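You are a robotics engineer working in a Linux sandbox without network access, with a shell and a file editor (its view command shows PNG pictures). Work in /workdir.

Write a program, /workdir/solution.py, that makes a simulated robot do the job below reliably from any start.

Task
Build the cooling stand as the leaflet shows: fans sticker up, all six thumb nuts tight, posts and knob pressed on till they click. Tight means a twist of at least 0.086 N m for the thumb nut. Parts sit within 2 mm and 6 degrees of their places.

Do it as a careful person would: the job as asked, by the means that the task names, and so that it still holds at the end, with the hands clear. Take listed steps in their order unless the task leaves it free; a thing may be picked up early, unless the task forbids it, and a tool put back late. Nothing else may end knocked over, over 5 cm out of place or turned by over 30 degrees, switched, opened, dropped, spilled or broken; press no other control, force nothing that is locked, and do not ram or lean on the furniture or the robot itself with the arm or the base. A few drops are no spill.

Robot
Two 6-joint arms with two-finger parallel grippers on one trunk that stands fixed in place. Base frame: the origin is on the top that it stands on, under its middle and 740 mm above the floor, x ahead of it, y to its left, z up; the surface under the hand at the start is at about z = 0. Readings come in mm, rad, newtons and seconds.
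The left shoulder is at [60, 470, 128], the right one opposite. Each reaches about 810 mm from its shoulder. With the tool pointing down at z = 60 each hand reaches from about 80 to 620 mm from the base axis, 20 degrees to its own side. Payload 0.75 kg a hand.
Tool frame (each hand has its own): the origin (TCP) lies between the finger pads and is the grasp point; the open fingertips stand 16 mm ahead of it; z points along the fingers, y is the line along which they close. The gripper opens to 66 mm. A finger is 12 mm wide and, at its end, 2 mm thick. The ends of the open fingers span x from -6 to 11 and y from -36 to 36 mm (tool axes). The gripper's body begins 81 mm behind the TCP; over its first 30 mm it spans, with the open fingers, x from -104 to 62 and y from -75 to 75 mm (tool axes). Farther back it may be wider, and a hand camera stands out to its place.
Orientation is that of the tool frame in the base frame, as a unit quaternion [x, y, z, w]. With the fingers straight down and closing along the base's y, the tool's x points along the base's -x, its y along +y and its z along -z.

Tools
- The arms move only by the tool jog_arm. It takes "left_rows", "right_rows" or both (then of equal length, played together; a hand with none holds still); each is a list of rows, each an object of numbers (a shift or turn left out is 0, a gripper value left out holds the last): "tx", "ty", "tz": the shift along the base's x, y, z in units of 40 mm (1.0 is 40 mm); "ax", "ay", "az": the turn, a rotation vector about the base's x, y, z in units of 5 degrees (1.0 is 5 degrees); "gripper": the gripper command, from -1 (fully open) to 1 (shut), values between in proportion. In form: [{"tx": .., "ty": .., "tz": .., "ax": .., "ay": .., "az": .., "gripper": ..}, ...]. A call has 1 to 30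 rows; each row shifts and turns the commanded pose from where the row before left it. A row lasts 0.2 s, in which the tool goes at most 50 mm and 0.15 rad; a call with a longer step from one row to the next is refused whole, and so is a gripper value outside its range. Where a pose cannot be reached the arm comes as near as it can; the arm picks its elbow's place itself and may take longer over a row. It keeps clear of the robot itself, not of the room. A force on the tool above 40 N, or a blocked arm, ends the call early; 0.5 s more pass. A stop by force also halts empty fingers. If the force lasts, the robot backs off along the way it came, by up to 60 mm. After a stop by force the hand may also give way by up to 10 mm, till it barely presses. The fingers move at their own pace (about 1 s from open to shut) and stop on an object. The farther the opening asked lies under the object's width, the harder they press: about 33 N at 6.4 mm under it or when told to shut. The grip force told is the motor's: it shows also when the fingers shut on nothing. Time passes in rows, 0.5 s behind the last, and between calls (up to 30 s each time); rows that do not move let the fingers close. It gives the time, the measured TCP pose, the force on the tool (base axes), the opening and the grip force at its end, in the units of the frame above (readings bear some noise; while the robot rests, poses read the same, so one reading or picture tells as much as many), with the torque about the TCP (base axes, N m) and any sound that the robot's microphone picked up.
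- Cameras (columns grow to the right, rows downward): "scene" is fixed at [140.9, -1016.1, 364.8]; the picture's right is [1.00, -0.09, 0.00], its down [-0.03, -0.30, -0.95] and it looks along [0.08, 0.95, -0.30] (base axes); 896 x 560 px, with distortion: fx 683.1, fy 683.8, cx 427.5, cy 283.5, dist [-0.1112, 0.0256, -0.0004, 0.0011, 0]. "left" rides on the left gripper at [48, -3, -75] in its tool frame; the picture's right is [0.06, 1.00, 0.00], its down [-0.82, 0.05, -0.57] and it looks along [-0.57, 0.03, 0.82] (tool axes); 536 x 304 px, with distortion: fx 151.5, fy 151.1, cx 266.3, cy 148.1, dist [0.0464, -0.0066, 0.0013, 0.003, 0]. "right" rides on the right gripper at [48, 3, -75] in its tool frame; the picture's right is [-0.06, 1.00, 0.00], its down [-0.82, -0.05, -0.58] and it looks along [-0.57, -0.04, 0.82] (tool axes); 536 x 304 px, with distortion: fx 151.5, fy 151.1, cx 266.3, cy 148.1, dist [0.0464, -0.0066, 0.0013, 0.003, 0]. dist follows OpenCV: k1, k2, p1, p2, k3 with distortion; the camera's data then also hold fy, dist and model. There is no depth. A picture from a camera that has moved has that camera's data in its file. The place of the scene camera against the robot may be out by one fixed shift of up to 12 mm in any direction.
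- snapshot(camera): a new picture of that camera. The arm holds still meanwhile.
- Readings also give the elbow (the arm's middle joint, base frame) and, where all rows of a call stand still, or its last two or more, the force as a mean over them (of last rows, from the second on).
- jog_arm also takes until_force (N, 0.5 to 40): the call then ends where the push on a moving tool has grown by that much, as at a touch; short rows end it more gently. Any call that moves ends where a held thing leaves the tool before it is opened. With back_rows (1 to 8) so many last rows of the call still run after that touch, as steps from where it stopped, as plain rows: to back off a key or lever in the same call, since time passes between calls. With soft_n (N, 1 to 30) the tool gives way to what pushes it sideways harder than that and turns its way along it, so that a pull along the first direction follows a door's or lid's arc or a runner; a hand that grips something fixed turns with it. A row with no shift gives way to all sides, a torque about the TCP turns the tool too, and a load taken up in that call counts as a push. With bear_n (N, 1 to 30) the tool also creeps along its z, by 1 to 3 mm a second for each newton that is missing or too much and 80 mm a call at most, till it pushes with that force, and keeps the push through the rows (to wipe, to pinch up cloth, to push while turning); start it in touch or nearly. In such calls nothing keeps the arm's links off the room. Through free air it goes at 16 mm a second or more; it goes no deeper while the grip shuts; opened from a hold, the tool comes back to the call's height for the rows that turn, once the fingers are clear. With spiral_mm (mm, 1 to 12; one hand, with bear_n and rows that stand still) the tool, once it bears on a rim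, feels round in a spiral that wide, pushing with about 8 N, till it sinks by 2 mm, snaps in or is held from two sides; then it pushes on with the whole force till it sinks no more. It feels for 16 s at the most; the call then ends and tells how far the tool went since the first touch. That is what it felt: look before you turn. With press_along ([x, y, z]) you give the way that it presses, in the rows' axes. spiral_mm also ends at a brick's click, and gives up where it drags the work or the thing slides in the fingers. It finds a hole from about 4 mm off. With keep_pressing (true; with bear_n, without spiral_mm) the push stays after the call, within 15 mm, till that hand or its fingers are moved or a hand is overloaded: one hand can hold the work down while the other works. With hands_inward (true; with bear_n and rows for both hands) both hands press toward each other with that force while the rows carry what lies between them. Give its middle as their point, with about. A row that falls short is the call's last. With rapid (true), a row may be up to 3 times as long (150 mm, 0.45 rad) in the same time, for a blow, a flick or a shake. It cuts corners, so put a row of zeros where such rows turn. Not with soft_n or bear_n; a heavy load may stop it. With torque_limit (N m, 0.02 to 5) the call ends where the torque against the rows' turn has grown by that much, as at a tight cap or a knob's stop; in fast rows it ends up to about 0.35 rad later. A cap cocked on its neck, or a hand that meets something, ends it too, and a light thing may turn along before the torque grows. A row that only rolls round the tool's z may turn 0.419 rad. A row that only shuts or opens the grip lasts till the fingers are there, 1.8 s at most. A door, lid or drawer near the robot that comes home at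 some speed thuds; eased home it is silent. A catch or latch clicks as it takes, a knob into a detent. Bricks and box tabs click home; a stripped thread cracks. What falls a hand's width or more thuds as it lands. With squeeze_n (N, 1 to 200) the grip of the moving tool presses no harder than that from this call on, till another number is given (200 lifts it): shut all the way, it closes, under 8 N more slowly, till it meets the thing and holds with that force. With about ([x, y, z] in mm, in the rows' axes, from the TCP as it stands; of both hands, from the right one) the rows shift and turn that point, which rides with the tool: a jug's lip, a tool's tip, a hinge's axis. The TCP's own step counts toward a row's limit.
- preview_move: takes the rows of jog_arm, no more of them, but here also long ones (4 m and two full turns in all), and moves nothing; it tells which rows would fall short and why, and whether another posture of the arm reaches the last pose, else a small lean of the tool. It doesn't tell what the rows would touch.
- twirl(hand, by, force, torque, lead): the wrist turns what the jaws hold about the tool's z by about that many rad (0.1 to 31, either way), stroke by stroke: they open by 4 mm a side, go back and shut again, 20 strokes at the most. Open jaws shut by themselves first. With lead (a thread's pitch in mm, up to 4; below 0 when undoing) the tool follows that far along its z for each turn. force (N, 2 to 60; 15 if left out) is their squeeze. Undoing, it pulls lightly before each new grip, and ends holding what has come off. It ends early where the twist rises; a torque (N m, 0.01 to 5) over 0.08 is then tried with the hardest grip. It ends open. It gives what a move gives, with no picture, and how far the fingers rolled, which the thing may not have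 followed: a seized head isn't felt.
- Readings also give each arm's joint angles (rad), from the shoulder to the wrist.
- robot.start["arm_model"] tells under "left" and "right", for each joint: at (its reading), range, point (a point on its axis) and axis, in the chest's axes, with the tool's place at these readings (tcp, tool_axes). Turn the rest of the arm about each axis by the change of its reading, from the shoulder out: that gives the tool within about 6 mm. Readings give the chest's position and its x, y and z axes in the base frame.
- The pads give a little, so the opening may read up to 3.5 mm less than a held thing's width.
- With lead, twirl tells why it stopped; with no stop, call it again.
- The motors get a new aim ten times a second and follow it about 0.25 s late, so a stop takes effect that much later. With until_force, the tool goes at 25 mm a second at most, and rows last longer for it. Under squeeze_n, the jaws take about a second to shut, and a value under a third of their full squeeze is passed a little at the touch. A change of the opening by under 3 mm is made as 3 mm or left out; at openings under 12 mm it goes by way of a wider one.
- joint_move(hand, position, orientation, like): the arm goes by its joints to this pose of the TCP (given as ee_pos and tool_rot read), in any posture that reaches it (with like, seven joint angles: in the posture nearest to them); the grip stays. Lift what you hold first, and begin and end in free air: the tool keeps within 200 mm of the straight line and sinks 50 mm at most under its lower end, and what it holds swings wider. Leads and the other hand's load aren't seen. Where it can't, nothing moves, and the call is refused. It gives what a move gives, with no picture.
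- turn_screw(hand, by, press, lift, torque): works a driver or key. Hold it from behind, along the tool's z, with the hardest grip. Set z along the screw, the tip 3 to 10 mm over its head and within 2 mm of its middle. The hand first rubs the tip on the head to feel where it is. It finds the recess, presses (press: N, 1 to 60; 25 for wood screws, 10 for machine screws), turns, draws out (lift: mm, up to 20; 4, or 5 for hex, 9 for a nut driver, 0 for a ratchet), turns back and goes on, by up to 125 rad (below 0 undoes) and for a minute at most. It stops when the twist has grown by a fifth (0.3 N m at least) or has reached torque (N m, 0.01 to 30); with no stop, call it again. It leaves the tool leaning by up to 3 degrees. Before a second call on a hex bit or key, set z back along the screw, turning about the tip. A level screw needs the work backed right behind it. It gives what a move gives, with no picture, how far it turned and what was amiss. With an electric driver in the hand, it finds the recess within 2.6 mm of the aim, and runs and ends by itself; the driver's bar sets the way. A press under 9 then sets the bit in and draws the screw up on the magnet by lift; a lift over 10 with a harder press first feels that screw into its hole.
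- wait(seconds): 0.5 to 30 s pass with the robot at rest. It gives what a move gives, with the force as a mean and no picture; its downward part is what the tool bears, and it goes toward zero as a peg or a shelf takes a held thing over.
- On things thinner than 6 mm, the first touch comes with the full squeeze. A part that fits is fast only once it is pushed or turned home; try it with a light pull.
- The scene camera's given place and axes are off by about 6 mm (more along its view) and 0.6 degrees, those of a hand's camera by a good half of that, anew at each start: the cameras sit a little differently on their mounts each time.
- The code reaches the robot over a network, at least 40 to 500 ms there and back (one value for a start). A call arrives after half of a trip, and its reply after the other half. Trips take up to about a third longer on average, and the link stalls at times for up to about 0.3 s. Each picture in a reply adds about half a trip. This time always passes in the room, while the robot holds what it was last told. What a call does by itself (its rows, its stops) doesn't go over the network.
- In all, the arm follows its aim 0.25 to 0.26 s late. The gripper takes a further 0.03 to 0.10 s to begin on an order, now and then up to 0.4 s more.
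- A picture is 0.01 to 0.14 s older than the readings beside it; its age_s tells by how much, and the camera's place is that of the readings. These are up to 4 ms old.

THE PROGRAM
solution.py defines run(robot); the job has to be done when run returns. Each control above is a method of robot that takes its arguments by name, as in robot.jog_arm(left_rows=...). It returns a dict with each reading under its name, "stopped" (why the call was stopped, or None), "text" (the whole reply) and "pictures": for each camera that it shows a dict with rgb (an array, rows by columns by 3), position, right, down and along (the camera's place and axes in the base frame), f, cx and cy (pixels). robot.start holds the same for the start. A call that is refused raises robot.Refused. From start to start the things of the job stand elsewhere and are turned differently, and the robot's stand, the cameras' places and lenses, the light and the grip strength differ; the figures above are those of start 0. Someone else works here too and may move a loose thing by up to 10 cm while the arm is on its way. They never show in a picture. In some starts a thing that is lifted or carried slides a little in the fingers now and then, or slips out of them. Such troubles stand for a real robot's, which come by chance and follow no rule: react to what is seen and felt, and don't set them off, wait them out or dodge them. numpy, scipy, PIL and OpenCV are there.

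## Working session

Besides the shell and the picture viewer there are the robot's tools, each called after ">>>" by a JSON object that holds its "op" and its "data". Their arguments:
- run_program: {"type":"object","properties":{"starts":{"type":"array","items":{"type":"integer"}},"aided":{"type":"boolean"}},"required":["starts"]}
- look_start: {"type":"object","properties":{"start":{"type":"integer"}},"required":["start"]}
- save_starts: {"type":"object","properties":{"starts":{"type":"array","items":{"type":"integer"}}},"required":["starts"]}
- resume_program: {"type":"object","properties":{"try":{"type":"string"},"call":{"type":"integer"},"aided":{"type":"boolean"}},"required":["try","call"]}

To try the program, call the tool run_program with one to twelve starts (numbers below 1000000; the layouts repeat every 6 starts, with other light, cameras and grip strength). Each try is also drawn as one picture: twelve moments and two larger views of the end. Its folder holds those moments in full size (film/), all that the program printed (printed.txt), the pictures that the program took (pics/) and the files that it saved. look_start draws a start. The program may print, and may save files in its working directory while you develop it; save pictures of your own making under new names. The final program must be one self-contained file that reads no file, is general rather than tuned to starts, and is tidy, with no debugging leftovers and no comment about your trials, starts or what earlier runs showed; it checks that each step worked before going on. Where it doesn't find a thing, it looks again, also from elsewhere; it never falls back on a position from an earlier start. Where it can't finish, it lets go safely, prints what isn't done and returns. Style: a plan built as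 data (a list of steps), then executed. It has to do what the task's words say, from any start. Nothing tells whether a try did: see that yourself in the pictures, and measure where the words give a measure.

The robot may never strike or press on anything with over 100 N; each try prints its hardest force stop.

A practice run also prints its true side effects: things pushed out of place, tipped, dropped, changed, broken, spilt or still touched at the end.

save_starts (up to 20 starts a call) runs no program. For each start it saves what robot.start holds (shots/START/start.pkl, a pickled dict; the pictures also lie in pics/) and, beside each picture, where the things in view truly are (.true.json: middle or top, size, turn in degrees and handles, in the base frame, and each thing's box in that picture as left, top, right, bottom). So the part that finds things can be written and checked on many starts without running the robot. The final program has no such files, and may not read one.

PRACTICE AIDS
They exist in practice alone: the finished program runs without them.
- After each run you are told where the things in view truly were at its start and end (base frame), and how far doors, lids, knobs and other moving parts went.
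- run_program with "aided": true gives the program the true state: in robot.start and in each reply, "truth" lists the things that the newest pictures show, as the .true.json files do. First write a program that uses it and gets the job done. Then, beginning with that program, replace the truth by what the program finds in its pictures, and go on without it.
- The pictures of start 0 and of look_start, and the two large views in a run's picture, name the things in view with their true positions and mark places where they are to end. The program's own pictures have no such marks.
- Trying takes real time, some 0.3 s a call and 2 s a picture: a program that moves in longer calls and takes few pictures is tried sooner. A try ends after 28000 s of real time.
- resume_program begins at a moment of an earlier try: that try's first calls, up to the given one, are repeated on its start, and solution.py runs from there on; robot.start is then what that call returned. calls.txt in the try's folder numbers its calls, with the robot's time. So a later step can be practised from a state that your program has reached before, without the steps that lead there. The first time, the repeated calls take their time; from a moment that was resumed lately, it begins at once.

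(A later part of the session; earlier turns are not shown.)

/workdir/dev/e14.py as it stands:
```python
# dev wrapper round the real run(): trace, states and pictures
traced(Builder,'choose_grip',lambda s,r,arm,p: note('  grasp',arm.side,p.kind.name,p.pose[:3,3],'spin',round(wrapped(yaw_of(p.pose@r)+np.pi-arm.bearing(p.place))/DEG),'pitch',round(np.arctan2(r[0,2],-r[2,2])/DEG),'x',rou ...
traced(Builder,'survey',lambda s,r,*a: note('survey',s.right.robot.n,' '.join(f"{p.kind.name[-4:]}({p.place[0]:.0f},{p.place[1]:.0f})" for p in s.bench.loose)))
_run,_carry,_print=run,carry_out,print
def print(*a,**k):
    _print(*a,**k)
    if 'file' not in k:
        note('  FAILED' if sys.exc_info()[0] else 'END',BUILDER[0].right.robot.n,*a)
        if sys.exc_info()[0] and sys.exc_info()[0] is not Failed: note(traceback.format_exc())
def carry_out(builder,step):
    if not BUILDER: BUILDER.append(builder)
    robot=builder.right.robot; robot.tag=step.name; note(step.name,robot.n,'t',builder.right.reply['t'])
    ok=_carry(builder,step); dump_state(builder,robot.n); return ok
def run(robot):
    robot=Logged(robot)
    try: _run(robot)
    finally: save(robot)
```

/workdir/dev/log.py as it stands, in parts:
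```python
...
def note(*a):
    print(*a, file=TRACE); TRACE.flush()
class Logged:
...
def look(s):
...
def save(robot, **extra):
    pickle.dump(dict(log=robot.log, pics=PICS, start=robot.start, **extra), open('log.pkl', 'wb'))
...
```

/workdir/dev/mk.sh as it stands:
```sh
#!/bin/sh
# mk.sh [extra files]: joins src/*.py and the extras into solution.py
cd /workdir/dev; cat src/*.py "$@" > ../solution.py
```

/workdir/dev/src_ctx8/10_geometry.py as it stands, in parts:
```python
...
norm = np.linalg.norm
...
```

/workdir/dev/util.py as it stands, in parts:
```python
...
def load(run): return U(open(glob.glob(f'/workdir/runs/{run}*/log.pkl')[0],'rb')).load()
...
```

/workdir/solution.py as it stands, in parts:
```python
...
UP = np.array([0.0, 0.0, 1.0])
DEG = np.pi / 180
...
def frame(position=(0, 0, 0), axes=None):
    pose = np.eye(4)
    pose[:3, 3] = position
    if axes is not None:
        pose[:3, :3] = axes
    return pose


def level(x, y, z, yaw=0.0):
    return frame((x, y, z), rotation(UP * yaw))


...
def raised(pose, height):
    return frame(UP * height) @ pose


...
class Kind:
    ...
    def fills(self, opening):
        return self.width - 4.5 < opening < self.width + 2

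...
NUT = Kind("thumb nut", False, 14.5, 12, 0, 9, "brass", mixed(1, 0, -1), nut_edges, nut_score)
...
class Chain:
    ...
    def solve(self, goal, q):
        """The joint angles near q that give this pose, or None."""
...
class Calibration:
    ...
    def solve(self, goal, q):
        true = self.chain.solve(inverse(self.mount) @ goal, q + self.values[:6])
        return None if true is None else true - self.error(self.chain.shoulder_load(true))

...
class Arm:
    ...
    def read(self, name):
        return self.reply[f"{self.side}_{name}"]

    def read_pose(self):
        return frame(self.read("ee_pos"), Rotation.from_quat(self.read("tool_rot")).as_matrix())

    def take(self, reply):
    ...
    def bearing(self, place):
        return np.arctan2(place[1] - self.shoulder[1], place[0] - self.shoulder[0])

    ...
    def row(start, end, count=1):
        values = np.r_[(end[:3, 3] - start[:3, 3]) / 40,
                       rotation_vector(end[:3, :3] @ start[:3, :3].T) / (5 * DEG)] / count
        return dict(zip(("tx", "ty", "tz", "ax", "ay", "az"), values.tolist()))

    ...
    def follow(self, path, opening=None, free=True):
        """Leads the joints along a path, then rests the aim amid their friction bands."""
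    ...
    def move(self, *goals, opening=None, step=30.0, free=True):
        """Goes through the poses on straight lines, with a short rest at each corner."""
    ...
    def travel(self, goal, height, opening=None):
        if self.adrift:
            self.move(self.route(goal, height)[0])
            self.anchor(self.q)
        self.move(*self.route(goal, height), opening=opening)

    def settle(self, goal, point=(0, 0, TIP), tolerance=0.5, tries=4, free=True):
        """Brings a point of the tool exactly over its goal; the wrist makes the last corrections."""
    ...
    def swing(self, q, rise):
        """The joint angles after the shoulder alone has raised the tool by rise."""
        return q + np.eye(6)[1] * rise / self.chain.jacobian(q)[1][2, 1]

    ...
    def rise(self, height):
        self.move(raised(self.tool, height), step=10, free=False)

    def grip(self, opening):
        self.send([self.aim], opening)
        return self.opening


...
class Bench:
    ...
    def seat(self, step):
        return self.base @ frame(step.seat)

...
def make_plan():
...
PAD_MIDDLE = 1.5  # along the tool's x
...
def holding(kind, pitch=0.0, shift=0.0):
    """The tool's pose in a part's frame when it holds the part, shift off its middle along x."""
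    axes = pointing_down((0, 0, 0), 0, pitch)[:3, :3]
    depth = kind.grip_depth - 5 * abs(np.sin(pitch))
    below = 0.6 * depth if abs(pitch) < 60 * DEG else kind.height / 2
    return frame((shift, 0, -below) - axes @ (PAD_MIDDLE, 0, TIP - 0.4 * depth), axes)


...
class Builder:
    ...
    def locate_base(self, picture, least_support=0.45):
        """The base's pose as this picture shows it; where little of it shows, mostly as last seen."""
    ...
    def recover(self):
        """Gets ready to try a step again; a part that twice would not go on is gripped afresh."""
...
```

```bash
cd /workdir; cp dev/final_037.py solution.py; for s in 2 4; do grep TWIST runs/038_start$s/trace.txt | cut -c1-170; done; grep -A14 "test failed" runs/038_start5/trace.txt | tail -5; grep -B14 -A8 FAILED runs/038_start1/trace.txt | cut -c1-200; grep -B10 -A6 FAILED runs/038_start3/trace.txt | cut -c1-200
```

```text
  TWIST thumb nut 1 0.086 nut turned -4.0 wrist 4 stop True [-0.12, -0.09, -0.02] [256.0, -129.0, 60.0]
  TWIST thumb nut 1 0.11 nut turned 0.0 wrist 2 stop True [-0.01, -0.08, -0.09] [256.0, -129.0, 60.0]
  TWIST thumb nut 1 0.13 nut turned -1.0 wrist 3 stop True [-0.11, -0.08, -0.05] [256.0, -129.0, 60.0]
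  TWIST thumb nut 2 0.086 nut turned -1.0 wrist 10 stop True [0.07, 0.1, -0.04] [276.0, -182.0, 60.0]
  TWIST thumb nut 2 0.11 nut turned 0.0 wrist 8 stop True [0.06, 0.1, -0.08] [276.0, -182.0, 60.0]
  TWIST thumb nut 2 0.13 nut turned 0.0 wrist 11 stop True [0.09, 0.05, -0.11] [276.0, -182.0, 60.0]
  TWIST thumb nut 3 0.086 nut turned -1.0 wrist 4 stop True [-0.32, 0.07, -0.06] [225.0, -197.0, 60.0]
  TWIST thumb nut 3 0.11 nut turned -1.0 wrist 8 stop True [-0.09, 0.19, -0.12] [225.0, -197.0, 60.0]
  TWIST thumb nut 3 0.13 nut turned 0.0 wrist 7 stop True [-0.38, 0.2, 0.01] [225.0, -197.0, 60.0]
  TWIST thumb nut 4 0.086 nut turned -1.0 wrist 13 stop True [-0.25, 0.32, -0.11] [245.0, -250.0, 60.0]
  TWIST thumb nut 4 0.11 nut turned 0.0 wrist 15 stop True [-0.18, 0.28, -0.12] [245.0, -250.0, 60.0]
  TWIST thumb nut 4 0.13 nut turned 0.0 wrist 13 stop True [-0.24, 0.41, -0.04] [245.0, -250.0, 60.0]
  TWIST thumb nut 5 0.086 nut turned 0.0 wrist 11 stop True [0.36, -0.07, -0.09] [194.0, -266.0, 60.0]
  TWIST thumb nut 5 0.11 nut turned -6.0 wrist 20 stop True [0.4, -0.1, -0.14] [194.0, -266.0, 60.0]
  TWIST thumb nut 5 0.13 nut turned 0.0 wrist 19 stop True [0.32, -0.08, -0.15] [194.0, -266.0, 60.0]
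  TWIST thumb nut 6 0.086 nut turned 0.0 wrist 2 stop True [-0.07, -0.14, -0.09] [214.0, -319.0, 60.0]
  TWIST thumb nut 6 0.11 nut turned 0.0 wrist 2 stop True [0.02, 0.0, -0.13] [214.0, -319.0, 60.0]
  TWIST thumb nut 6 0.13 nut turned -1.0 wrist 3 stop True [0.0, -0.03, -0.08] [214.0, -319.0, 60.0]
  TWIST thumb nut 1 0.086 nut turned -2.0 wrist 6 stop True [-0.12, 0.22, -0.11] [261.0, -128.0, 60.0]
  TWIST thumb nut 1 0.11 nut turned -7.0 wrist 15 stop True [-0.23, 0.19, -0.08] [261.0, -128.0, 60.0]
  TWIST thumb nut 1 0.13 nut turned 0.0 wrist 12 stop True [-0.27, 0.27, -0.13] [261.0, -128.0, 60.0]
  TWIST thumb nut 2 0.086 nut turned 0.0 wrist 16 stop True [-0.32, 0.23, -0.17] [289.0, -177.0, 60.0]
  TWIST thumb nut 2 0.11 nut turned -1.0 wrist 20 stop True [-0.23, 0.25, -0.19] [289.0, -177.0, 60.0]
  TWIST thumb nut 2 0.13 nut turned 0.0 wrist 20 stop True [-0.24, 0.22, -0.16] [289.0, -177.0, 60.0]
  TWIST thumb nut 3 0.086 nut turned 1.0 wrist 6 stop True [-0.34, 0.31, -0.3] [241.0, -200.0, 60.0]
  TWIST thumb nut 3 0.11 nut turned -2.0 wrist 10 stop True [-0.33, 0.3, -0.22] [241.0, -200.0, 60.0]
  TWIST thumb nut 3 0.13 nut turned -1.0 wrist 9 stop True [-0.39, 0.32, -0.11] [241.0, -200.0, 60.0]
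  TWIST thumb nut 4 0.086 nut turned 0.0 wrist 1 stop True [0.24, -0.05, -0.2] [268.0, -250.0, 60.0]
  TWIST thumb nut 4 0.11 nut turned 0.0 wrist 1 stop True [0.24, -0.06, -0.18] [268.0, -250.0, 60.0]
  TWIST thumb nut 4 0.13 nut turned -1.0 wrist 3 stop True [0.21, 0.0, -0.04] [268.0, -250.0, 60.0]
  TWIST thumb nut 5 0.086 nut turned -1.0 wrist 19 stop True [-0.14, 0.24, -0.24] [221.0, -273.0, 60.0]
  TWIST thumb nut 5 0.11 nut turned -1.0 wrist 21 stop True [-0.14, 0.24, -0.22] [221.0, -273.0, 60.0]
  TWIST thumb nut 5 0.13 nut turned -1.0 wrist 23 stop True [-0.12, 0.21, -0.15] [221.0, -273.0, 60.0]
  TWIST thumb nut 6 0.086 nut turned 0.0 wrist 3 stop True [0.14, 0.08, -0.19] [248.0, -322.0, 60.0]
  TWIST thumb nut 6 0.11 nut turned 0.0 wrist 2 stop True [-0.06, 0.23, -0.22] [248.0, -322.0, 60.0]
  TWIST thumb nut 6 0.13 nut turned -1.0 wrist 4 stop True [-0.03, 0.16, -0.08] [248.0, -322.0, 60.0]
  File "solution.py", line 1067, in move
    self.follow(path, opening, free)
    ~~~~~~~~~~~^^^^^^^^^^^^^^^^^^^^^
  File "solution.py", line 1048, in follow
    self.send([self.chain.pose(aim) for aim in aims], opening)
  grasp right post [ 189.05 -442.22   48.82] spin 0 pitch -8 x 0
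   again 0.86 [ 189.05 -442.14   49.07   -0.03    0.32   12.15]
   settle 1376 0.38 dz 0.05 lean [-0.14  0.25  0.09]
   settle 1377 0.45 dz 0.45 lean [ 0.01 -0.09  0.02]
   grip 1378 0 -> 20.4 27.7 tool [ 191.28 -441.76   45.9 ]
   took 1378 [ 0.    0.6   0.    0.12 -0.   -0.02]
   held 1381 1.0 44 [-1.45  0.06 -0.    0.02 -2.33  0.  ] [ 4.14  0.77 -2.62]
   base 0.91 4 [ 250.36 -209.03   28.06    0.     -0.    -87.28]
   settle 1384 0.43 dz -0.07 lean [ 0.01 -0.23  0.29]
   tap 1386 [0. 0.] [-1.91 -1.41 -5.84]
   short 1389 0.5418166958969124
   grip 1390 37 -> 36.5 0.1 tool [ 206.72 -337.27   74.68]
   grip 1393 0 -> 0.0 21.8 tool [ 206.16 -337.5   103.44]
   settle 1394 0.55 dz -0.44 lean [ 0.14 -0.11 -0.27]
  FAILED 1400 post 4: the right arm stopped: stopped in row 4 (right hand): the force on the tool passed its limit at 40 N (the readings are from after the stop); the commanded pose is now the measure
   grip 1401 12.4 -> 12.2 0.1 tool [ 207.01 -337.3    91.18]
   base again 1.0 55 [ 250.24 -209.13   27.98    0.     -0.    -87.18]
   base 0.98 18 [ 250.77 -209.69   28.06    0.     -0.01  -87.28]
   check 1410 0.91 80 [-0.37 -0.86  0.62 -0.32 -0.26  0.  ]
knob 1 1410 t 2652.0
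  grasp right knob [ 445.63 -114.95   15.78] spin 120 pitch 0 x 2
   again 0.79 [ 444.13 -114.79   15.78    0.19   -0.13  162.64]
  grasp right knob [ 444.13 -114.79   15.78] spin 120 pitch 0 x 2
   base 1.0 86 [ 250.01 -199.07   28.11    0.03    0.03  -90.45]
   check 1037 1.0 48 [-0.01 -0.34  0.53 -0.    0.04 -0.  ]
thumb nut 6 1037 t 1925.3
  grasp right thumb nut [ 353.79 -140.36   12.08] spin -30 pitch 0 x 2
   again 1.0 [ 353.16 -140.17   12.01    0.09    0.06   18.29]
  grasp right thumb nut [ 353.16 -140.17   12.01] spin -30 pitch 0 x 2
   again 1.0 [ 353.07 -139.96   11.96    0.07    0.05   18.37]
   settle 1045 0.2 dz 1.27 lean [-0.05 -0.04  0.06]
   settle 1046 0.55 dz 0.35 lean [ 0.06 -0.02 -0.07]
   grip 1047 0 -> 0.0 24.0 tool [ 354.36 -139.7    19.41]
  FAILED 1047 thumb nut 6: the fingers did not close on the thumb nut
   grip 1048 12.0 -> 11.8 0.1 tool [ 354.36 -139.71   19.42]
   base again 1.0 112 [ 250.46 -198.77   28.18   -0.04    0.04  -90.43]
   sought 1061 [ 353.06 -139.95] [array([ 401.06, -220.95,   10.  ]), array([ 377.06, -205.95,   66.  ])]
   tipped 0.0 0 [ 353.06 -139.95   11.96    0.      0.      0.  ]
   tipped 0.0 0 [ 353.06 -142.95   11.16   30.      0.      0.  ]
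   tipped 0.0 0 [ 355.66 -141.45   11.16   15.     25.98    0.  ]
```

```bash
cd /workdir/dev; cat > a90.py <<'E'
import pickle,glob,sys
import numpy as np
def w(a,p=360): return (a+p/2)%p-p/2
for d in sorted(glob.glob(f'/workdir/runs/{sys.argv[1]}_start*')):
    L=pickle.load(open(d+'/log.pkl','rb'))['log']; rows={}
    q=None; tr=None
    for e in L:
        r=e['r']
        if 'torque_limit' in e['k'] and e['tag']!='test':
            p=np.array(r['right_ee_pos'][:2])
            def nut(T):
                N=[t for t in T if t['name']=='thumb nut' and t['centre'][2]>50]
                return min(N,key=lambda t:np.linalg.norm(np.array(t['centre'][:2])-p))['yaw'] if N else np.nan
            dq=np.degrees(r['right_joint angles'][6]-q)
            rows.setdefault(e['tag'],[]).append((e['k']['torque_limit'],dq,w(nut(tr)-nut(r['truth'])),'torque' in str(r['stopped']),r['right_gripper_width']))
        if 'right_joint angles' in r: q=r['right_joint angles'][6]
        if r.get('truth'): tr=r['truth']
    for k,v in rows.items():
        print(d[-1],k[-1],len(v),' | '.join(f"{a:.3f} w{b:4.0f} n{c:4.0f}{'T' if s else ' '} o{o:.1f}" for a,b,c,s,o in v[-3:]))
E
python3 a90.py 038
```

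```text
0 1 9 0.045 w 303 n -59  o13.3 | 0.045 w  58 n  55T o13.5 | 0.130 w  27 n  28T o13.5
0 2 9 0.045 w 303 n -59  o13.6 | 0.045 w  54 n  59T o13.7 | 0.130 w  12 n   2T o13.4
0 3 9 0.045 w 302 n -58  o13.8 | 0.045 w 120 n 122T o13.4 | 0.130 w  13 n   2T o13.4
0 4 9 0.045 w 303 n -57  o13.8 | 0.045 w  77 n  73T o13.7 | 0.130 w   2 n   1T o13.5
0 5 9 0.045 w 302 n -55  o13.5 | 0.045 w  73 n  64T o13.3 | 0.130 w   2 n   1T o13.4
0 6 11 0.130 w  34 n  14  o13.4 | 0.045 w   2 n   8T o13.5 | 0.115 w   6 n   0T o13.4
1 1 13 0.115 w  34 n   3  o13.4 | 0.045 w   3 n   4T o13.4 | 0.100 w  10 n   0T o13.4
1 2 9 0.045 w 306 n -55  o13.4 | 0.045 w  47 n  28T o13.4 | 0.130 w  16 n   2T o13.4
1 3 9 0.045 w 307 n -54  o13.4 | 0.045 w  82 n  72T o13.9 | 0.130 w  31 n   8T o13.4
1 4 9 0.045 w 306 n -54  o13.4 | 0.045 w  25 n  20T o13.9 | 0.130 w  19 n  15T o13.4
1 5 9 0.045 w 307 n -54  o13.4 | 0.045 w 107 n  90T o13.4 | 0.130 w   3 n   0T o13.4
1 6 11 0.130 w  34 n  19  o13.4 | 0.045 w   9 n  11T o13.4 | 0.115 w   8 n   0T o13.4
2 1 8 0.045 w 310 n -49  o13.8 | 0.045 w 308 n -59T o13.4 | 0.130 w  33 n  11T o13.4
2 2 10 0.130 w  34 n  17  o13.4 | 0.045 w   4 n  10T o13.5 | 0.115 w  15 n   1T o13.7
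2 3 11 0.130 w  34 n   5  o13.4 | 0.045 w   3 n   7T o13.4 | 0.115 w   7 n   1T o13.5
2 4 11 0.130 w  34 n  19  o13.4 | 0.045 w  10 n  16T o13.5 | 0.115 w  13 n   1T o13.4
2 5 9 0.045 w 308 n -57  o13.3 | 0.045 w  19 n  24T o13.7 | 0.130 w  12 n   1T o13.4
2 6 9 0.045 w 308 n -51  o13.8 | 0.045 w  32 n  24T o13.3 | 0.130 w   6 n   7T o13.5
3 1 9 0.045 w 313 n -50  o13.7 | 0.045 w  32 n  32T o13.3 | 0.130 w  17 n  18T o13.3
3 2 11 0.130 w  34 n  28  o13.7 | 0.045 w  21 n   2T o13.3 | 0.115 w  25 n   0T o13.3
3 3 10 0.130 w  34 n   8  o13.3 | 0.045 w   2 n   7T o13.3 | 0.115 w   6 n   1T o13.3
3 4 8 0.045 w 312 n -50  o13.3 | 0.045 w 298 n -58T o13.3 | 0.130 w  15 n   7T o13.3
3 5 8 0.045 w 312 n -49  o13.3 | 0.045 w 291 n -66T o13.7 | 0.130 w   6 n   5T o13.3
3 6 11 0.130 w  34 n   7  o13.3 | 0.045 w   3 n   5T o13.3 | 0.115 w  11 n   1T o13.3
4 1 9 0.045 w 309 n -50  o13.8 | 0.045 w  21 n  16T o13.4 | 0.130 w  15 n  15T o13.8
4 2 9 0.045 w 308 n -51  o13.8 | 0.045 w  53 n  46T o13.3 | 0.130 w  19 n   0T o13.4
4 3 8 0.045 w 308 n -50  o13.7 | 0.045 w 308 n -56T o13.4 | 0.130 w  19 n  19T o13.8
4 4 9 0.045 w 308 n -54  o13.4 | 0.045 w 100 n  46T o12.1 | 0.130 w   3 n   1T o13.4
4 5 9 0.045 w 308 n -56  o13.4 | 0.045 w  25 n  27T o13.7 | 0.130 w  18 n   2T o13.4
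4 6 9 0.045 w 307 n -53  o13.3 | 0.045 w  32 n  11T o13.3 | 0.130 w   5 n   5T o13.4
5 1 11 0.130 w  34 n  15  o13.9 | 0.045 w  25 n   1T o13.6 | 0.115 w  22 n   0T o13.6
5 2 9 0.045 w 307 n -53  o13.3 | 0.045 w  63 n  57T o13.9 | 0.130 w  27 n  20T o13.6
5 3 9 0.045 w 306 n -54  o13.9 | 0.045 w  92 n  88T o13.3 | 0.130 w  22 n   1T o13.6
5 4 9 0.045 w 307 n -53  o13.6 | 0.045 w  35 n  17T o13.6 | 0.130 w  10 n   9T o13.6
5 5 11 0.130 w  34 n  17  o13.6 | 0.045 w   3 n   9T o13.6 | 0.115 w   7 n   1T o13.6
5 6 9 0.045 w 307 n -54  o13.6 | 0.045 w  67 n  50T o13.3 | 0.130 w   5 n   4T o13.6
```

```bash
cd /workdir/dev; cat > a91.py <<'E'
import pickle,glob,sys
import numpy as np
def w(a,p=360): return (a+p/2)%p-p/2
for d in sorted(glob.glob(f'/workdir/runs/{sys.argv[1]}_start*')):
    L=pickle.load(open(d+'/log.pkl','rb'))['log']
    tags=[f'thumb nut {k}' for k in range(1,7)]
    for tag in tags:
        E=[(i,e) for i,e in enumerate(L) if e['tag']==tag and 'torque_limit' in e['k']]
        i0=E[0][0]; i1=E[-1][0]
        p=np.array(E[-1][1]['r']['right_ee_pos'][:2])
        def nut(T):
            N=[t for t in T if t['name']=='thumb nut' and t['centre'][2]>50 and np.linalg.norm(np.array(t['centre'][:2])-p)<22]
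            return min(N,key=lambda t:np.linalg.norm(np.array(t['centre'][:2])-p)) if N else None
        tot=0; last=None; q=None; hist=[]; first=None
        for e in L[i0-8:]:
            r=e['r']; n=nut(r['truth']) if r.get('truth') else None
            qq=r['right_joint angles'][6] if 'right_joint angles' in r else q
            if n:
                if last is not None:
                    dn=w(last-n['yaw'])
                    if 'torque_limit' in e['k'] and e['tag']==tag:
                        dq=np.degrees(qq-q); dn=dq+w(dn-dq)
                    tot+=dn
                else: first=n
                last=n['yaw']
                if 'torque_limit' in e['k'] and np.linalg.norm(np.array(r['right_ee_pos'][:2])-np.array(n['centre'][:2]))<22: hist.append((e['tag']=='test',e['k']['torque_limit'],tot,'torque' in str(r['stopped'])))
            q=qq
        main=[h for h in hist if not h[0]]; test=[h for h in hist if h[0]]
        print(d[-1],tag[-1],'z0',first['centre'][2],'yaw0 %4.0f'%first['yaw'],' '.join(f"{a:.3f}:{b:.0f}{'T' if s else ''}" for _,a,b,s in main[-4:]),'|',' '.join(f"{b:.0f}" for _,a,b,s in test))
E
python3 a91.py 038
```

```text
0 1 z0 64.0 yaw0  109 0.045:1804 0.045:2104 0.045:2157T 0.130:2185T | 2185 2185 2185
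0 2 z0 64.0 yaw0  104 0.045:1816 0.045:2116 0.045:2174T 0.130:2175T | 2176 2176 2178
0 3 z0 64.0 yaw0   76 0.045:1796 0.045:2096 0.045:2218T 0.130:2220T | 2221 2221 2221
0 4 z0 64.0 yaw0  150 0.045:1804 0.045:2105 0.045:2178T 0.130:2179T | 2179 2179 2180
0 5 z0 64.0 yaw0  139 0.045:1803 0.045:2109 0.045:2172T 0.130:2173T | 2173 2173 2173
0 6 z0 64.0 yaw0  -35 0.045:2206T 0.130:2220 0.045:2228T 0.115:2228T | 2228 2229 2230
1 1 z0 64.0 yaw0  102 0.045:2185T 0.115:2188 0.045:2192T 0.100:2192T | 2192 2192 2193
1 2 z0 64.0 yaw0  142 0.045:1842 0.045:2147 0.045:2175T 0.130:2177T | 2178 2179 2180
1 3 z0 64.0 yaw0   64 0.045:1836 0.045:2141 0.045:2213T 0.130:2221T | 2222 2224 2226
1 4 z0 64.0 yaw0  132 0.045:1838 0.045:2144 0.045:2164T 0.130:2179T | 2179 2179 2180
1 5 z0 64.0 yaw0   95 0.045:1839 0.045:2145 0.045:2233T 0.130:2233T | 2233 2233 2234
1 6 z0 64.0 yaw0   74 0.045:2199T 0.130:2218 0.045:2229T 0.115:2229T | 2229 2229 2229
2 1 z0 64.0 yaw0  112 0.045:1540 0.045:1851 0.045:2151T 0.130:2162T | 2166 2166 2167
2 2 z0 64.0 yaw0  104 0.045:2144T 0.130:2161 0.045:2171T 0.115:2172T | 2172 2172 2172
2 3 z0 64.0 yaw0  117 0.045:2164T 0.130:2169 0.045:2176T 0.115:2177T | 2177 2177 2177
2 4 z0 64.0 yaw0  119 0.045:2197T 0.130:2216 0.045:2232T 0.115:2232T | 2232 2232 2232
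2 5 z0 64.0 yaw0  -16 0.045:1835 0.045:2137 0.045:2161T 0.130:2162T | 2162 2168 2168
2 6 z0 64.0 yaw0   -3 0.045:1838 0.045:2148 0.045:2172T 0.130:2178T | 2177 2177 2178
3 1 z0 64.0 yaw0  127 0.045:1869 0.045:2178 0.045:2209T 0.130:2227T | 2226 2227 2227
3 2 z0 64.0 yaw0  110 0.045:2195T 0.130:2223 0.045:2225T 0.115:2225T | 2226 2226 2227
3 3 z0 64.0 yaw0  113 0.045:2157T 0.130:2165 0.045:2172T 0.115:2172T | 2171 2171 2172
3 4 z0 64.0 yaw0  175 0.045:1560 0.045:1869 0.045:2172T 0.130:2179T | 2179 2181 2181
3 5 z0 64.0 yaw0  105 0.045:1559 0.045:1870 0.045:2164T 0.130:2169T | 2169 2169 2169
3 6 z0 64.0 yaw0   82 0.045:2186T 0.130:2193 0.045:2198T 0.115:2198T | 2198 2198 2198
4 1 z0 64.0 yaw0  129 0.045:1844 0.045:2153 0.045:2169T 0.130:2183T | 2185 2192 2192
4 2 z0 64.0 yaw0  114 0.045:1837 0.045:2144 0.045:2189T 0.130:2189T | 2190 2191 2191
4 3 z0 64.0 yaw0  105 0.045:1535 0.045:1845 0.045:2148T 0.130:2166T | 2167 2169 2169
4 4 z0 64.0 yaw0   93 0.045:1839 0.045:2145 0.045:2191T 0.130:2192T | 2192 2192 2193
4 5 z0 64.0 yaw0  128 0.045:1837 0.045:2140 0.045:2167T 0.130:2169T | 2170 2171 2172
4 6 z0 64.0 yaw0   58 0.045:1846 0.045:2150 0.045:2162T 0.130:2167T | 2167 2167 2168
5 1 z0 64.0 yaw0  161 0.045:2170T 0.130:2185 0.045:2186T 0.115:2186T | 
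5 2 z0 64.0 yaw0  151 0.045:1843 0.045:2149 0.045:2205T 0.130:2225T | 2226 2226 2227
5 3 z0 64.0 yaw0   87 0.045:1833 0.045:2139 0.045:2227T 0.130:2228T | 2229 2229 2230
5 4 z0 64.0 yaw0  177 0.045:1843 0.045:2149 0.045:2166T 0.130:2174T | 2175 2175 2177
5 5 z0 64.0 yaw0   86 0.045:2202T 0.130:2218 0.045:2227T 0.115:2227T | 2227 2227 2227
5 6 z0 64.0 yaw0   39 0.045:1826 0.045:2132 0.045:2182T 0.130:2186T | 2187 2188 2188
```

```bash
cd /workdir/dev; cat > a92.py <<'E'
import pickle,glob,sys
import numpy as np
from scipy.spatial.transform import Rotation
for d in sorted(glob.glob(f'/workdir/runs/038_start[24]')):
    L=pickle.load(open(d+'/log.pkl','rb'))['log']; out={}
    def m(r): return Rotation.from_quat(r['right_tool_rot']).as_matrix()[:,2]@r['right_moment']
    prev=None
    for e in L:
        r=e['r']
        if 'torque_limit' in e['k']:
            out.setdefault(e['tag'],[]).append(f"{e['k']['torque_limit']:.3f}[{m(prev):+.2f}>{m(r):+.2f}{'T' if r['stopped'] else ''}]")
            if r['stopped']: text=r['text']
        if 'right_moment' in r: prev=r
    for k,v in out.items(): print(d[-1],k,' '.join(v[-5:] if k!='test' else v))
print(text[:900])
E
python3 a92.py; grep -n "torque\|twirl" e10.py e9.py e11.py | head -20; ls ../runs | grep -E "^01[89]"
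```

```text
2 thumb nut 1 0.045[+0.03>-0.15] 0.045[-0.02>-0.10] 0.045[+0.02>-0.05] 0.045[+0.01>-0.01T] 0.130[-0.03>+0.03T]
2 thumb nut 2 0.045[-0.03>-0.05] 0.045[-0.01>+0.12T] 0.130[+0.01>-0.15] 0.045[-0.01>+0.26T] 0.115[+0.01>+0.06T]
2 thumb nut 3 0.045[+0.06>-0.03] 0.045[+0.02>+0.16T] 0.130[-0.04>-0.28] 0.045[-0.01>+0.15T] 0.115[+0.03>+0.07T]
2 thumb nut 4 0.045[+0.01>-0.10] 0.045[-0.01>+0.16T] 0.130[+0.01>-0.21] 0.045[-0.02>+0.27T] 0.115[+0.03>+0.10T]
2 thumb nut 5 0.045[+0.08>-0.06] 0.045[-0.02>-0.13] 0.045[+0.03>-0.13] 0.045[-0.03>+0.08T] 0.130[+0.06>+0.17T]
2 thumb nut 6 0.045[+0.02>-0.07] 0.045[+0.01>-0.05] 0.045[+0.02>-0.11] 0.045[+0.08>+0.18T] 0.130[+0.03>+0.11T]
2 test 0.086[-0.01>+0.03T] 0.110[-0.02>+0.09T] 0.130[-0.04>+0.06T] 0.086[+0.03>+0.03T] 0.110[+0.01>+0.07T] 0.130[+0.01>+0.10T] 0.086[+0.02>+0.07T] 0.110[+0.02>+0.11T] 0.130[-0.01>-0.01T] 0.086[+0.02>+0.11T] 0.110[-0.01>+0.12T] 0.130[+0.03>+0.03T] 0.086[+0.07>+0.08T] 0.110[-0.01>+0.13T] 0.130[+0.01>+0.14T] 0.086[+0.00>+0.10T] 0.110[+0.03>+0.13T] 0.130[+0.03>+0.08T]
4 thumb nut 1 0.045[+0.00>-0.06] 0.045[+0.03>-0.07] 0.045[+0.05>-0.05] 0.045[+0.04>+0.16T] 0.130[-0.02>+0.14T]
4 thumb nut 2 0.045[-0.01>-0.12] 0.045[-0.03>+0.01] 0.045[-0.00>-0.12] 0.045[+0.04>+0.19T] 0.130[-0.07>+0.12T]
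4 thumb nut 3 0.045[-0.02>-0.13] 0.045[-0.02>-0.01] 0.045[+0.03>-0.04] 0.045[+0.03>+0.11T] 0.130[+0.03>+0.18T]
4 thumb nut 4 0.045[+0.00>-0.01] 0.045[+0.01>-0.11] 0.045[+0.03>+0.02] 0.045[-0.03>+0.09T] 0.130[+0.03>+0.15T]
4 thumb nut 5 0.045[-0.09>-0.14] 0.045[-0.08>+0.04] 0.045[-0.03>-0.17] 0.045[-0.02>+0.17T] 0.130[+0.02>+0.26T]
4 thumb nut 6 0.045[-0.04>+0.04] 0.045[+0.02>+0.05] 0.045[+0.03>-0.07] 0.045[+0.04>+0.09T] 0.130[+0.05>+0.18T]
4 test 0.086[+0.02>+0.10T] 0.110[+0.03>+0.06T] 0.130[+0.06>+0.10T] 0.086[+0.01>+0.14T] 0.110[+0.00>+0.17T] 0.130[-0.03>+0.14T] 0.086[+0.03>+0.27T] 0.110[-0.04>+0.19T] 0.130[+0.02>+0.07T] 0.086[+0.04>+0.22T] 0.110[+0.02>+0.20T] 0.130[-0.01>+0.06T] 0.086[+0.00>+0.23T] 0.110[-0.03>+0.21T] 0.130[-0.03>+0.14T] 0.086[+0.05>+0.20T] 0.110[-0.01>+0.21T] 0.130[+0.00>+0.07T]
t: 3325.3
left_ee_pos: [355.8, 401.4, 272.3]
left_tool_rot: [0.026, 1.0, 0.008, 0.011]
left_wrist_force: [0.6, 1.1, 0.7]
left_moment: [-0.01, 0.03, 0.0]
left_gripper_width: 65.8
left_grip_force: 0.0
left_joint angles: [0.241, -0.188, 0.0, 1.632, -0.019, 1.679, 0.185]
left_elbow: [62.0, 468.8, 434.0]
right_ee_pos: [249.4, -317.7, 73.8]
right_tool_rot: [0.99, 0.135, 0.044, 0.022]
right_wrist_force: [2.4, -0.3, -0.5]
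right_moment: [-0.03, 0.16, -0.08]
right_gripper_width: 13.4
right_grip_force: 33.4
right_joint angles: [0.749, -0.264, 0.0, 2.398, -0.106, 0.962, -2.608]
right_elbow: [44.9, -484.1, 433.0]
right joints allow a turn about the tool's z of: [5.585, -0.349]
chest position: [0.0, -0.1, 128.0]
chest axes: [[1.0, 0.0, 0.0], [0.0, 1.0, 0.0], [0.0, 0.0, 1.0]]
stopped in row 4 (right hand): the torque grew by the amount asked; the commanded pose is now the measured one
018_start1
019_start1
```

```bash
cd /workdir/dev; cat > e20.py <<'E'
# torque against true angle of the nut's seat, round the place where the program leaves it
CURVES={}
def true_nut(B,step):
    top=B.bench.seat(step)[:3,3]
    nuts=[t for t in B.right.robot.truth if t['name']=='thumb nut' and t['centre'][2]>50]
    return min(nuts,key=lambda t:norm(np.array(t['centre'][:2])-top[:2]))['yaw']
def stroke(B,step,way,count,pace,spin,most):
    arm=B.right
    def at():
        top=B.bench.seat(step)[:3,3]+UP
        return level(*top,arm.bearing(top)+spin)@holding(NUT)@frame((PAD_MIDDLE-1.0,0,0))
    arm.travel(raised(at(),22),at()[2,3]+22,NUT.width+10); B.locate_base(arm.look(),0); arm.move(raised(at(),4),step=8)
    arm.settle(at(),tolerance=0.8,tries=3); arm.grip(0); arm.follow([arm.swing(arm.q,-1.5)],free=False); rows=[]; turned=0; base=None
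    for k in range(count+1):
        a=way*pace*DEG*(k>0); r=[arm.row(arm.aim,arm.aim@level(0,0,0,a)),{},{}]; arm.aim=arm.aim@level(0,0,0,a); turned+=a
        arm.take(arm.robot.jog_arm(right_rows=r)); qa=arm.chain.solve(arm.aim,arm.q)
        m=arm.read_pose()[:3,2]@np.array(arm.read('moment'))
        rows.append((np.degrees(turned),np.degrees(arm.q[5]),qa[5]-arm.q[5],m,true_nut(B,step),arm.opening,*arm.read('wrist_force')))
        if np.mean([abs(x[3]) for x in rows[-3:]])>most or not NUT.fills(arm.opening) or arm.reply['stopped']: break
    arm.grip(NUT.width+10); arm.rise(20)
    CURVES.setdefault(step.name,[]).append((way,np.array(rows)))
def run(robot):
    robot=Logged(robot); plan=make_plan()
    try:
        B=Builder(robot); BUILDER.append(B)
        for step in plan:
            if step.kind and (step.name not in [f'thumb nut {k}' for k in (1,2,3,4)] and not (step.kind.square and step.name[-1] in '12')): continue
            carry_out(B,step)
            if step.kind is NUT:
                robot.tag='test '+step.name
                for way,count,pace,spin in ((1,14,2,0.3),(-1,14,2.5,0),(-1,12,3,.2),(-1,10,3,.4),(1,11,3,.1),(1,14,2.5,.3),(1,14,2,.5),(1,14,2,.1)):
                    try: stroke(B,step,way,count,pace,spin,0.3)
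                    except Exception as f: note('  test failed',f if isinstance(f,Failed) else traceback.format_exc()); B.recover()
    finally: save(robot,curves=CURVES)
E
./mk.sh log.py e14.py e20.py; python3 -c "import ast;ast.parse(open('../solution.py').read())"
```

```text
(no output)
```

>>> {"op": "run_program", "data": {"starts": [0,1,2,3,4,5], "aided": true}}

```text
start 0: the program ran to its end; ended at 2410 s after 1549 calls; force stops 0; side effects: none; picture: runs/039_start0/film.png
truly, at the start (base frame, mm): cooling stand base middle [274.0, -206.0, 31.0], turned -85.0 degrees; dust filter middle [198.0, 60.0, 4.0], turned -81.0 degrees; white fan middle [104.0, -21.0, 8.0], turned -71.0 degrees; finger guard middle [268.0, -420.0, 11.0], turned -84.0 degrees; dust filter middle [309.0, 107.0, 4.0], turned -69.0 degrees; white fan middle [280.0, 4.0, 8.0], turned -89.0 degrees; finger guard middle [349.0, -411.0, 11.0], turned -84.0 degrees; dust filter middle [406.0, 96.0, 4.0], turned -80.0 degrees; white fan middle [421.0, -31.0, 8.0], turned -92.0 degrees; finger guard middle [431.0, -402.0, 11.0], turned -84.0 degrees; thumb nut middle [419.0, -179.0, 6.0], turned 127.0 degrees; thumb nut middle [399.0, -93.0, 6.0], turned 96.0 degrees; thumb nut middle [384.0, -168.0, 6.0], turned 99.0 degrees; thumb nut middle [405.0, -246.0, 6.0], turned 80.0 degrees; thumb nut middle [447.0, -247.0, 6.0], turned 80.0 degrees; thumb nut middle [422.0, -313.0, 6.0], turned 66.0 degrees
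truly, at the end (base frame, mm): cooling stand base middle [272.0, -207.0, 31.0], turned -84.0 degrees; dust filter middle [278.0, -131.0, 32.0], turned -174.0 degrees; white fan middle [104.0, -21.0, 8.0], turned -71.0 degrees; finger guard middle [286.0, -206.0, 52.0], turned -84.0 degrees; dust filter middle [286.0, -206.0, 32.0], turned -174.0 degrees; white fan middle [286.0, -206.0, 43.0], turned -174.0 degrees; finger guard middle [278.0, -132.0, 52.0], turned 6.0 degrees; dust filter middle [406.0, 96.0, 4.0], turned -80.0 degrees; white fan middle [278.0, -131.0, 43.0], turned -84.0 degrees; finger guard middle [431.0, -402.0, 11.0], turned -84.0 degrees; thumb nut middle [308.0, -224.0, 60.0], turned 43.0 degrees; thumb nut middle [301.0, -149.0, 60.0], turned 80.0 degrees; thumb nut middle [265.0, -188.0, 60.0], turned 72.0 degrees; thumb nut middle [257.0, -113.0, 60.0], turned 93.0 degrees; thumb nut middle [447.0, -247.0, 6.0], turned 80.0 degrees; thumb nut middle [422.0, -313.0, 6.0], turned 66.0 degrees

start 1: the program ran to its end; ended at 2507 s after 1531 calls; force stops 0; side effects: none; picture: runs/039_start1/film.png
truly, at the start (base frame, mm): cooling stand base middle [258.0, -204.0, 31.0], turned -87.0 degrees; dust filter middle [95.0, -29.0, 4.0], turned -55.0 degrees; white fan middle [179.0, -5.0, 8.0], turned -99.0 degrees; finger guard middle [269.0, -416.0, 11.0], turned -96.0 degrees; dust filter middle [212.0, 108.0, 4.0], turned -75.0 degrees; white fan middle [256.0, -3.0, 8.0], turned -76.0 degrees; finger guard middle [351.0, -425.0, 11.0], turned -96.0 degrees; dust filter middle [308.0, 114.0, 4.0], turned -89.0 degrees; white fan middle [414.0, -20.0, 8.0], turned -74.0 degrees; finger guard middle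 [432.0, -434.0, 11.0], turned -96.0 degrees; thumb nut middle [312.0, 1.0, 6.0], turned 90.0 degrees; thumb nut middle [434.0, -184.0, 6.0], turned 111.0 degrees; thumb nut middle [367.0, -115.0, 6.0], turned 115.0 degrees; thumb nut middle [431.0, -243.0, 6.0], turned 63.0 degrees; thumb nut middle [377.0, -239.0, 6.0], turned 102.0 degrees; thumb nut middle [393.0, -282.0, 6.0], turned 78.0 degrees
truly, at the end (base frame, mm): cooling stand base middle [257.0, -205.0, 31.0], turned -87.0 degrees; dust filter middle [271.0, -205.0, 32.0], turned 3.0 degrees; white fan middle [271.0, -205.0, 43.0], turned -87.0 degrees; finger guard middle [271.0, -205.0, 52.0], turned 3.0 degrees; dust filter middle [267.0, -129.0, 32.0], turned -87.0 degrees; white fan middle [256.0, -3.0, 8.0], turned -76.0 degrees; finger guard middle [267.0, -130.0, 52.0], turned 3.0 degrees; dust filter middle [308.0, 114.0, 4.0], turned -89.0 degrees; white fan middle [267.0, -129.0, 43.0], turned 3.0 degrees; finger guard middle [432.0, -434.0, 11.0], turned -96.0 degrees; thumb nut middle [250.0, -185.0, 60.0], turned 43.0 degrees; thumb nut middle [434.0, -184.0, 6.0], turned 111.0 degrees; thumb nut middle [288.0, -148.0, 60.0], turned 119.0 degrees; thumb nut middle [293.0, -223.0, 60.0], turned 22.0 degrees; thumb nut middle [377.0, -239.0, 6.0], turned 102.0 degrees; thumb nut middle [246.0, -111.0, 60.0], turned 82.0 degrees
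dust filter 1: the dust filter is not where it was

start 2: the program ran to its end; ended at 2462 s after 1544 calls; force stops 0; side effects: none; picture: runs/039_start2/film.png
truly, at the start (base frame, mm): cooling stand base middle [224.0, -214.0, 31.0], turned -114.0 degrees; dust filter middle [226.0, 117.0, 4.0], turned -113.0 degrees; white fan middle [169.0, -1.0, 8.0], turned -70.0 degrees; finger guard middle [251.0, -436.0, 11.0], turned -89.0 degrees; dust filter middle [306.0, 90.0, 4.0], turned -90.0 degrees; white fan middle [280.0, -3.0, 8.0], turned -110.0 degrees; finger guard middle [333.0, -435.0, 11.0], turned -89.0 degrees; dust filter middle [398.0, 94.0, 4.0], turned -67.0 degrees; white fan middle [402.0, 0.0, 8.0], turned -80.0 degrees; finger guard middle [415.0, -433.0, 11.0], turned -89.0 degrees; thumb nut middle [435.0, -149.0, 6.0], turned 110.0 degrees; thumb nut middle [452.0, -238.0, 6.0], turned 88.0 degrees; thumb nut middle [390.0, -130.0, 6.0], turned 100.0 degrees; thumb nut middle [406.0, -192.0, 6.0], turned 102.0 degrees; thumb nut middle [403.0, -256.0, 6.0], turned 105.0 degrees; thumb nut middle [409.0, -315.0, 6.0], turned 128.0 degrees
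truly, at the end (base frame, mm): cooling stand base middle [222.0, -218.0, 31.0], turned -114.0 degrees; dust filter middle [266.0, -156.0, 32.0], turned 156.0 degrees; white fan middle [235.0, -224.0, 43.0], turned -114.0 degrees; finger guard middle [235.0, -224.0, 52.0], turned -24.0 degrees; dust filter middle [236.0, -224.0, 32.0], turned -114.0 degrees; white fan middle [266.0, -155.0, 43.0], turned -114.0 degrees; finger guard middle [265.0, -156.0, 52.0], turned -24.0 degrees; dust filter middle [398.0, 94.0, 4.0], turned -67.0 degrees; white fan middle [402.0, 0.0, 8.0], turned -80.0 degrees; finger guard middle [415.0, -433.0, 11.0], turned -89.0 degrees; thumb nut middle [435.0, -149.0, 6.0], turned 110.0 degrees; thumb nut middle [452.0, -238.0, 6.0], turned 88.0 degrees; thumb nut middle [256.0, -129.0, 60.0], turned 80.0 degrees; thumb nut middle [225.0, -197.0, 60.0], turned 87.0 degrees; thumb nut middle [276.0, -182.0, 60.0], turned 107.0 degrees; thumb nut middle [246.0, -250.0, 60.0], turned 45.0 degrees

start 3: the program ran to its end; ended at 2456 s after 1551 calls; force stops 0; side effects: none; picture: runs/039_start3/film.png
truly, at the start (base frame, mm): cooling stand base middle [241.0, -199.0, 31.0], turned -90.0 degrees; dust filter middle [115.0, -49.0, 4.0], turned -105.0 degrees; white fan middle [110.0, -134.0, 8.0], turned -82.0 degrees; finger guard middle [179.0, -389.0, 11.0], turned -95.0 degrees; dust filter middle [203.0, 118.0, 4.0], turned -91.0 degrees; white fan middle [275.0, 5.0, 8.0], turned -96.0 degrees; finger guard middle [260.0, -395.0, 11.0], turned -95.0 degrees; dust filter middle [472.0, 73.0, 4.0], turned -76.0 degrees; white fan middle [387.0, -6.0, 8.0], turned -94.0 degrees; finger guard middle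 [342.0, -402.0, 11.0], turned -95.0 degrees; thumb nut middle [403.0, -90.0, 6.0], turned 92.0 degrees; thumb nut middle [345.0, -140.0, 6.0], turned 78.0 degrees; thumb nut middle [351.0, -187.0, 6.0], turned 97.0 degrees; thumb nut middle [347.0, -268.0, 6.0], turned 122.0 degrees; thumb nut middle [415.0, -300.0, 6.0], turned 104.0 degrees; thumb nut middle [395.0, -208.0, 6.0], turned 99.0 degrees
truly, at the end (base frame, mm): cooling stand base middle [241.0, -199.0, 31.0], turned -90.0 degrees; dust filter middle [256.0, -125.0, 32.0], turned 0.0 degrees; white fan middle [256.0, -199.0, 43.0], turned -90.0 degrees; finger guard middle [179.0, -389.0, 11.0], turned -95.0 degrees; dust filter middle [256.0, -199.0, 32.0], turned 180.0 degrees; white fan middle [256.0, -124.0, 43.0], turned -90.0 degrees; finger guard middle [255.0, -200.0, 52.0], turned 0.0 degrees; dust filter middle [472.0, 73.0, 4.0], turned -76.0 degrees; white fan middle [387.0, -6.0, 8.0], turned -94.0 degrees; finger guard middle [256.0, -124.0, 52.0], turned 0.0 degrees; thumb nut middle [236.0, -104.0, 60.0], turned 72.0 degrees; thumb nut middle [276.0, -219.0, 60.0], turned 11.0 degrees; thumb nut middle [351.0, -187.0, 6.0], turned 97.0 degrees; thumb nut middle [236.0, -179.0, 60.0], turned 137.0 degrees; thumb nut middle [415.0, -300.0, 6.0], turned 104.0 degrees; thumb nut middle [276.0, -144.0, 60.0], turned 126.0 degrees
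thumb nut 4: the thumb nut is not where it was

start 4: the program ran to its end; ended at 2736 s after 1565 calls; force stops 0; side effects: none; picture: runs/039_start4/film.png
truly, at the start (base frame, mm): cooling stand base middle [248.0, -216.0, 31.0], turned -105.0 degrees; dust filter middle [151.0, 81.0, 4.0], turned -91.0 degrees; white fan middle [202.0, -13.0, 8.0], turned -84.0 degrees; finger guard middle [222.0, -420.0, 11.0], turned -94.0 degrees; dust filter middle [297.0, 93.0, 4.0], turned -76.0 degrees; white fan middle [279.0, 3.0, 8.0], turned -103.0 degrees; finger guard middle [304.0, -425.0, 11.0], turned -94.0 degrees; dust filter middle [435.0, 99.0, 4.0], turned -89.0 degrees; white fan middle [412.0, 1.0, 8.0], turned -78.0 degrees; finger guard middle [386.0, -431.0, 11.0], turned -94.0 degrees; thumb nut middle [434.0, -220.0, 6.0], turned 65.0 degrees; thumb nut middle [386.0, -138.0, 6.0], turned 104.0 degrees; thumb nut middle [388.0, -203.0, 6.0], turned 91.0 degrees; thumb nut middle [422.0, -281.0, 6.0], turned 82.0 degrees; thumb nut middle [386.0, -289.0, 6.0], turned 92.0 degrees; thumb nut middle [419.0, -331.0, 6.0], turned 111.0 degrees
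truly, at the end (base frame, mm): cooling stand base middle [244.0, -219.0, 31.0], turned -105.0 degrees; dust filter middle [278.0, -151.0, 32.0], turned 165.0 degrees; white fan middle [259.0, -223.0, 43.0], turned -106.0 degrees; finger guard middle [223.0, -420.0, 11.0], turned -94.0 degrees; dust filter middle [258.0, -222.0, 32.0], turned -105.0 degrees; white fan middle [278.0, -151.0, 43.0], turned -15.0 degrees; finger guard middle [278.0, -151.0, 52.0], turned -16.0 degrees; dust filter middle [435.0, 99.0, 4.0], turned -89.0 degrees; white fan middle [412.0, 1.0, 8.0], turned -78.0 degrees; finger guard middle [258.0, -223.0, 52.0], turned -15.0 degrees; thumb nut middle [434.0, -220.0, 6.0], turned 65.0 degrees; thumb nut middle [292.0, -175.0, 60.0], turned 90.0 degrees; thumb nut middle [264.0, -126.0, 60.0], turned 91.0 degrees; thumb nut middle [422.0, -281.0, 6.0], turned 82.0 degrees; thumb nut middle [244.0, -198.0, 60.0], turned 37.0 degrees; thumb nut middle [272.0, -248.0, 60.0], turned 84.0 degrees
dust filter 1: the dust filter is not where it was

start 5: the program ran to its end; ended at 2724 s after 1529 calls; force stops 0; side effects: none; picture: runs/039_start5/film.png
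truly, at the start (base frame, mm): cooling stand base middle [224.0, -209.0, 31.0], turned -68.0 degrees; dust filter middle [226.0, 123.0, 4.0], turned -82.0 degrees; white fan middle [145.0, 2.0, 8.0], turned -95.0 degrees; finger guard middle [261.0, -418.0, 11.0], turned -90.0 degrees; dust filter middle [296.0, 97.0, 4.0], turned -87.0 degrees; white fan middle [313.0, -8.0, 8.0], turned -90.0 degrees; finger guard middle [343.0, -418.0, 11.0], turned -90.0 degrees; dust filter middle [382.0, 123.0, 4.0], turned -77.0 degrees; white fan middle [429.0, 4.0, 8.0], turned -90.0 degrees; finger guard middle [425.0, -418.0, 11.0], turned -90.0 degrees; thumb nut middle [400.0, -47.0, 6.0], turned 59.0 degrees; thumb nut middle [425.0, -213.0, 6.0], turned 72.0 degrees; thumb nut middle [377.0, -118.0, 6.0], turned 103.0 degrees; thumb nut middle [371.0, -240.0, 6.0], turned 125.0 degrees; thumb nut middle [402.0, -284.0, 6.0], turned 84.0 degrees; thumb nut middle [427.0, -353.0, 6.0], turned 55.0 degrees
truly, at the end (base frame, mm): cooling stand base middle [220.0, -212.0, 31.0], turned -68.0 degrees; dust filter middle [234.0, -206.0, 32.0], turned -158.0 degrees; white fan middle [206.0, -137.0, 43.0], turned -158.0 degrees; finger guard middle [261.0, -418.0, 11.0], turned -90.0 degrees; dust filter middle [206.0, -138.0, 32.0], turned 112.0 degrees; white fan middle [234.0, -207.0, 43.0], turned -158.0 degrees; finger guard middle [206.0, -138.0, 52.0], turned -68.0 degrees; dust filter middle [382.0, 123.0, 4.0], turned -77.0 degrees; white fan middle [429.0, 4.0, 8.0], turned -90.0 degrees; finger guard middle [234.0, -207.0, 52.0], turned -68.0 degrees; thumb nut middle [260.0, -217.0, 60.0], turned 36.0 degrees; thumb nut middle [425.0, -213.0, 6.0],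 turned 72.0 degrees; thumb nut middle [208.0, -195.0, 60.0], turned 104.0 degrees; thumb nut middle [180.0, -126.0, 60.0], turned 121.0 degrees; thumb nut middle [232.0, -148.0, 60.0], turned 112.0 degrees; thumb nut middle [427.0, -353.0, 6.0], turned 55.0 degrees
```

```bash
cd /workdir; cp dev/final_037.py solution.py; md5sum solution.py
cat > dev/a93.py <<'E'
import pickle,glob,sys
import numpy as np, cv2
def w(a,p=360): return (a+p/2)%p-p/2
C={}
for d in sorted(glob.glob('/workdir/runs/039_start*')):
    for k,v in pickle.load(open(d+'/log.pkl','rb'))['curves'].items(): C[d[-1]+'-'+k[-1]]=v
pickle.dump(C,open('curves.pkl','wb'))
A=np.vstack([r for v in C.values() for _,r in v])
p=np.polyfit(A[:,2],A[:,3],1); print('moment against aim-q',p,'resid',np.std(A[:,3]-np.polyval(p,A[:,2])))
W,H=320,190; S=np.full((6*H,4*W,3),255,np.uint8)
for i,(k,v) in enumerate(C.items()):
    x0,y0=W*(i%4),H*(i//4); ref=v[0][1][0,4]
    def P(a,t): return (int(x0+(a+110)*W/150),int(y0+H/2-t*H/0.7))
    for t in(-.2,-.1,0,.1,.2,.3): cv2.line(S,P(-108,t),P(38,t),(0,0,0) if t==0 else (215,215,215))
    for a in range(-100,40,20): cv2.line(S,P(a,-.33),P(a,.33),(0,0,0) if a==0 else (215,215,215))
    for j,(way,r) in enumerate(v):
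        col=(0,0,255) if j==0 else (255,0,0) if way<0 else (0,140,0)
        pts=[P(w(ref-a),-p[0]*e) for a,e in zip(r[:,4],r[:,2])]
        cv2.polylines(S,[np.array(pts)],False,col,1,cv2.LINE_AA)
    cv2.putText(S,k,(x0+6,y0+16),0,.5,(0,0,0))
cv2.imwrite('/workdir/v/a.png',S)
E
cd dev; python3 a93.py
```

```text
daae78c8701f8cc610992f222034fcdf  solution.py
moment against aim-q [-1.01010334e+01 -9.91782378e-03] resid 0.0544384658643916
```

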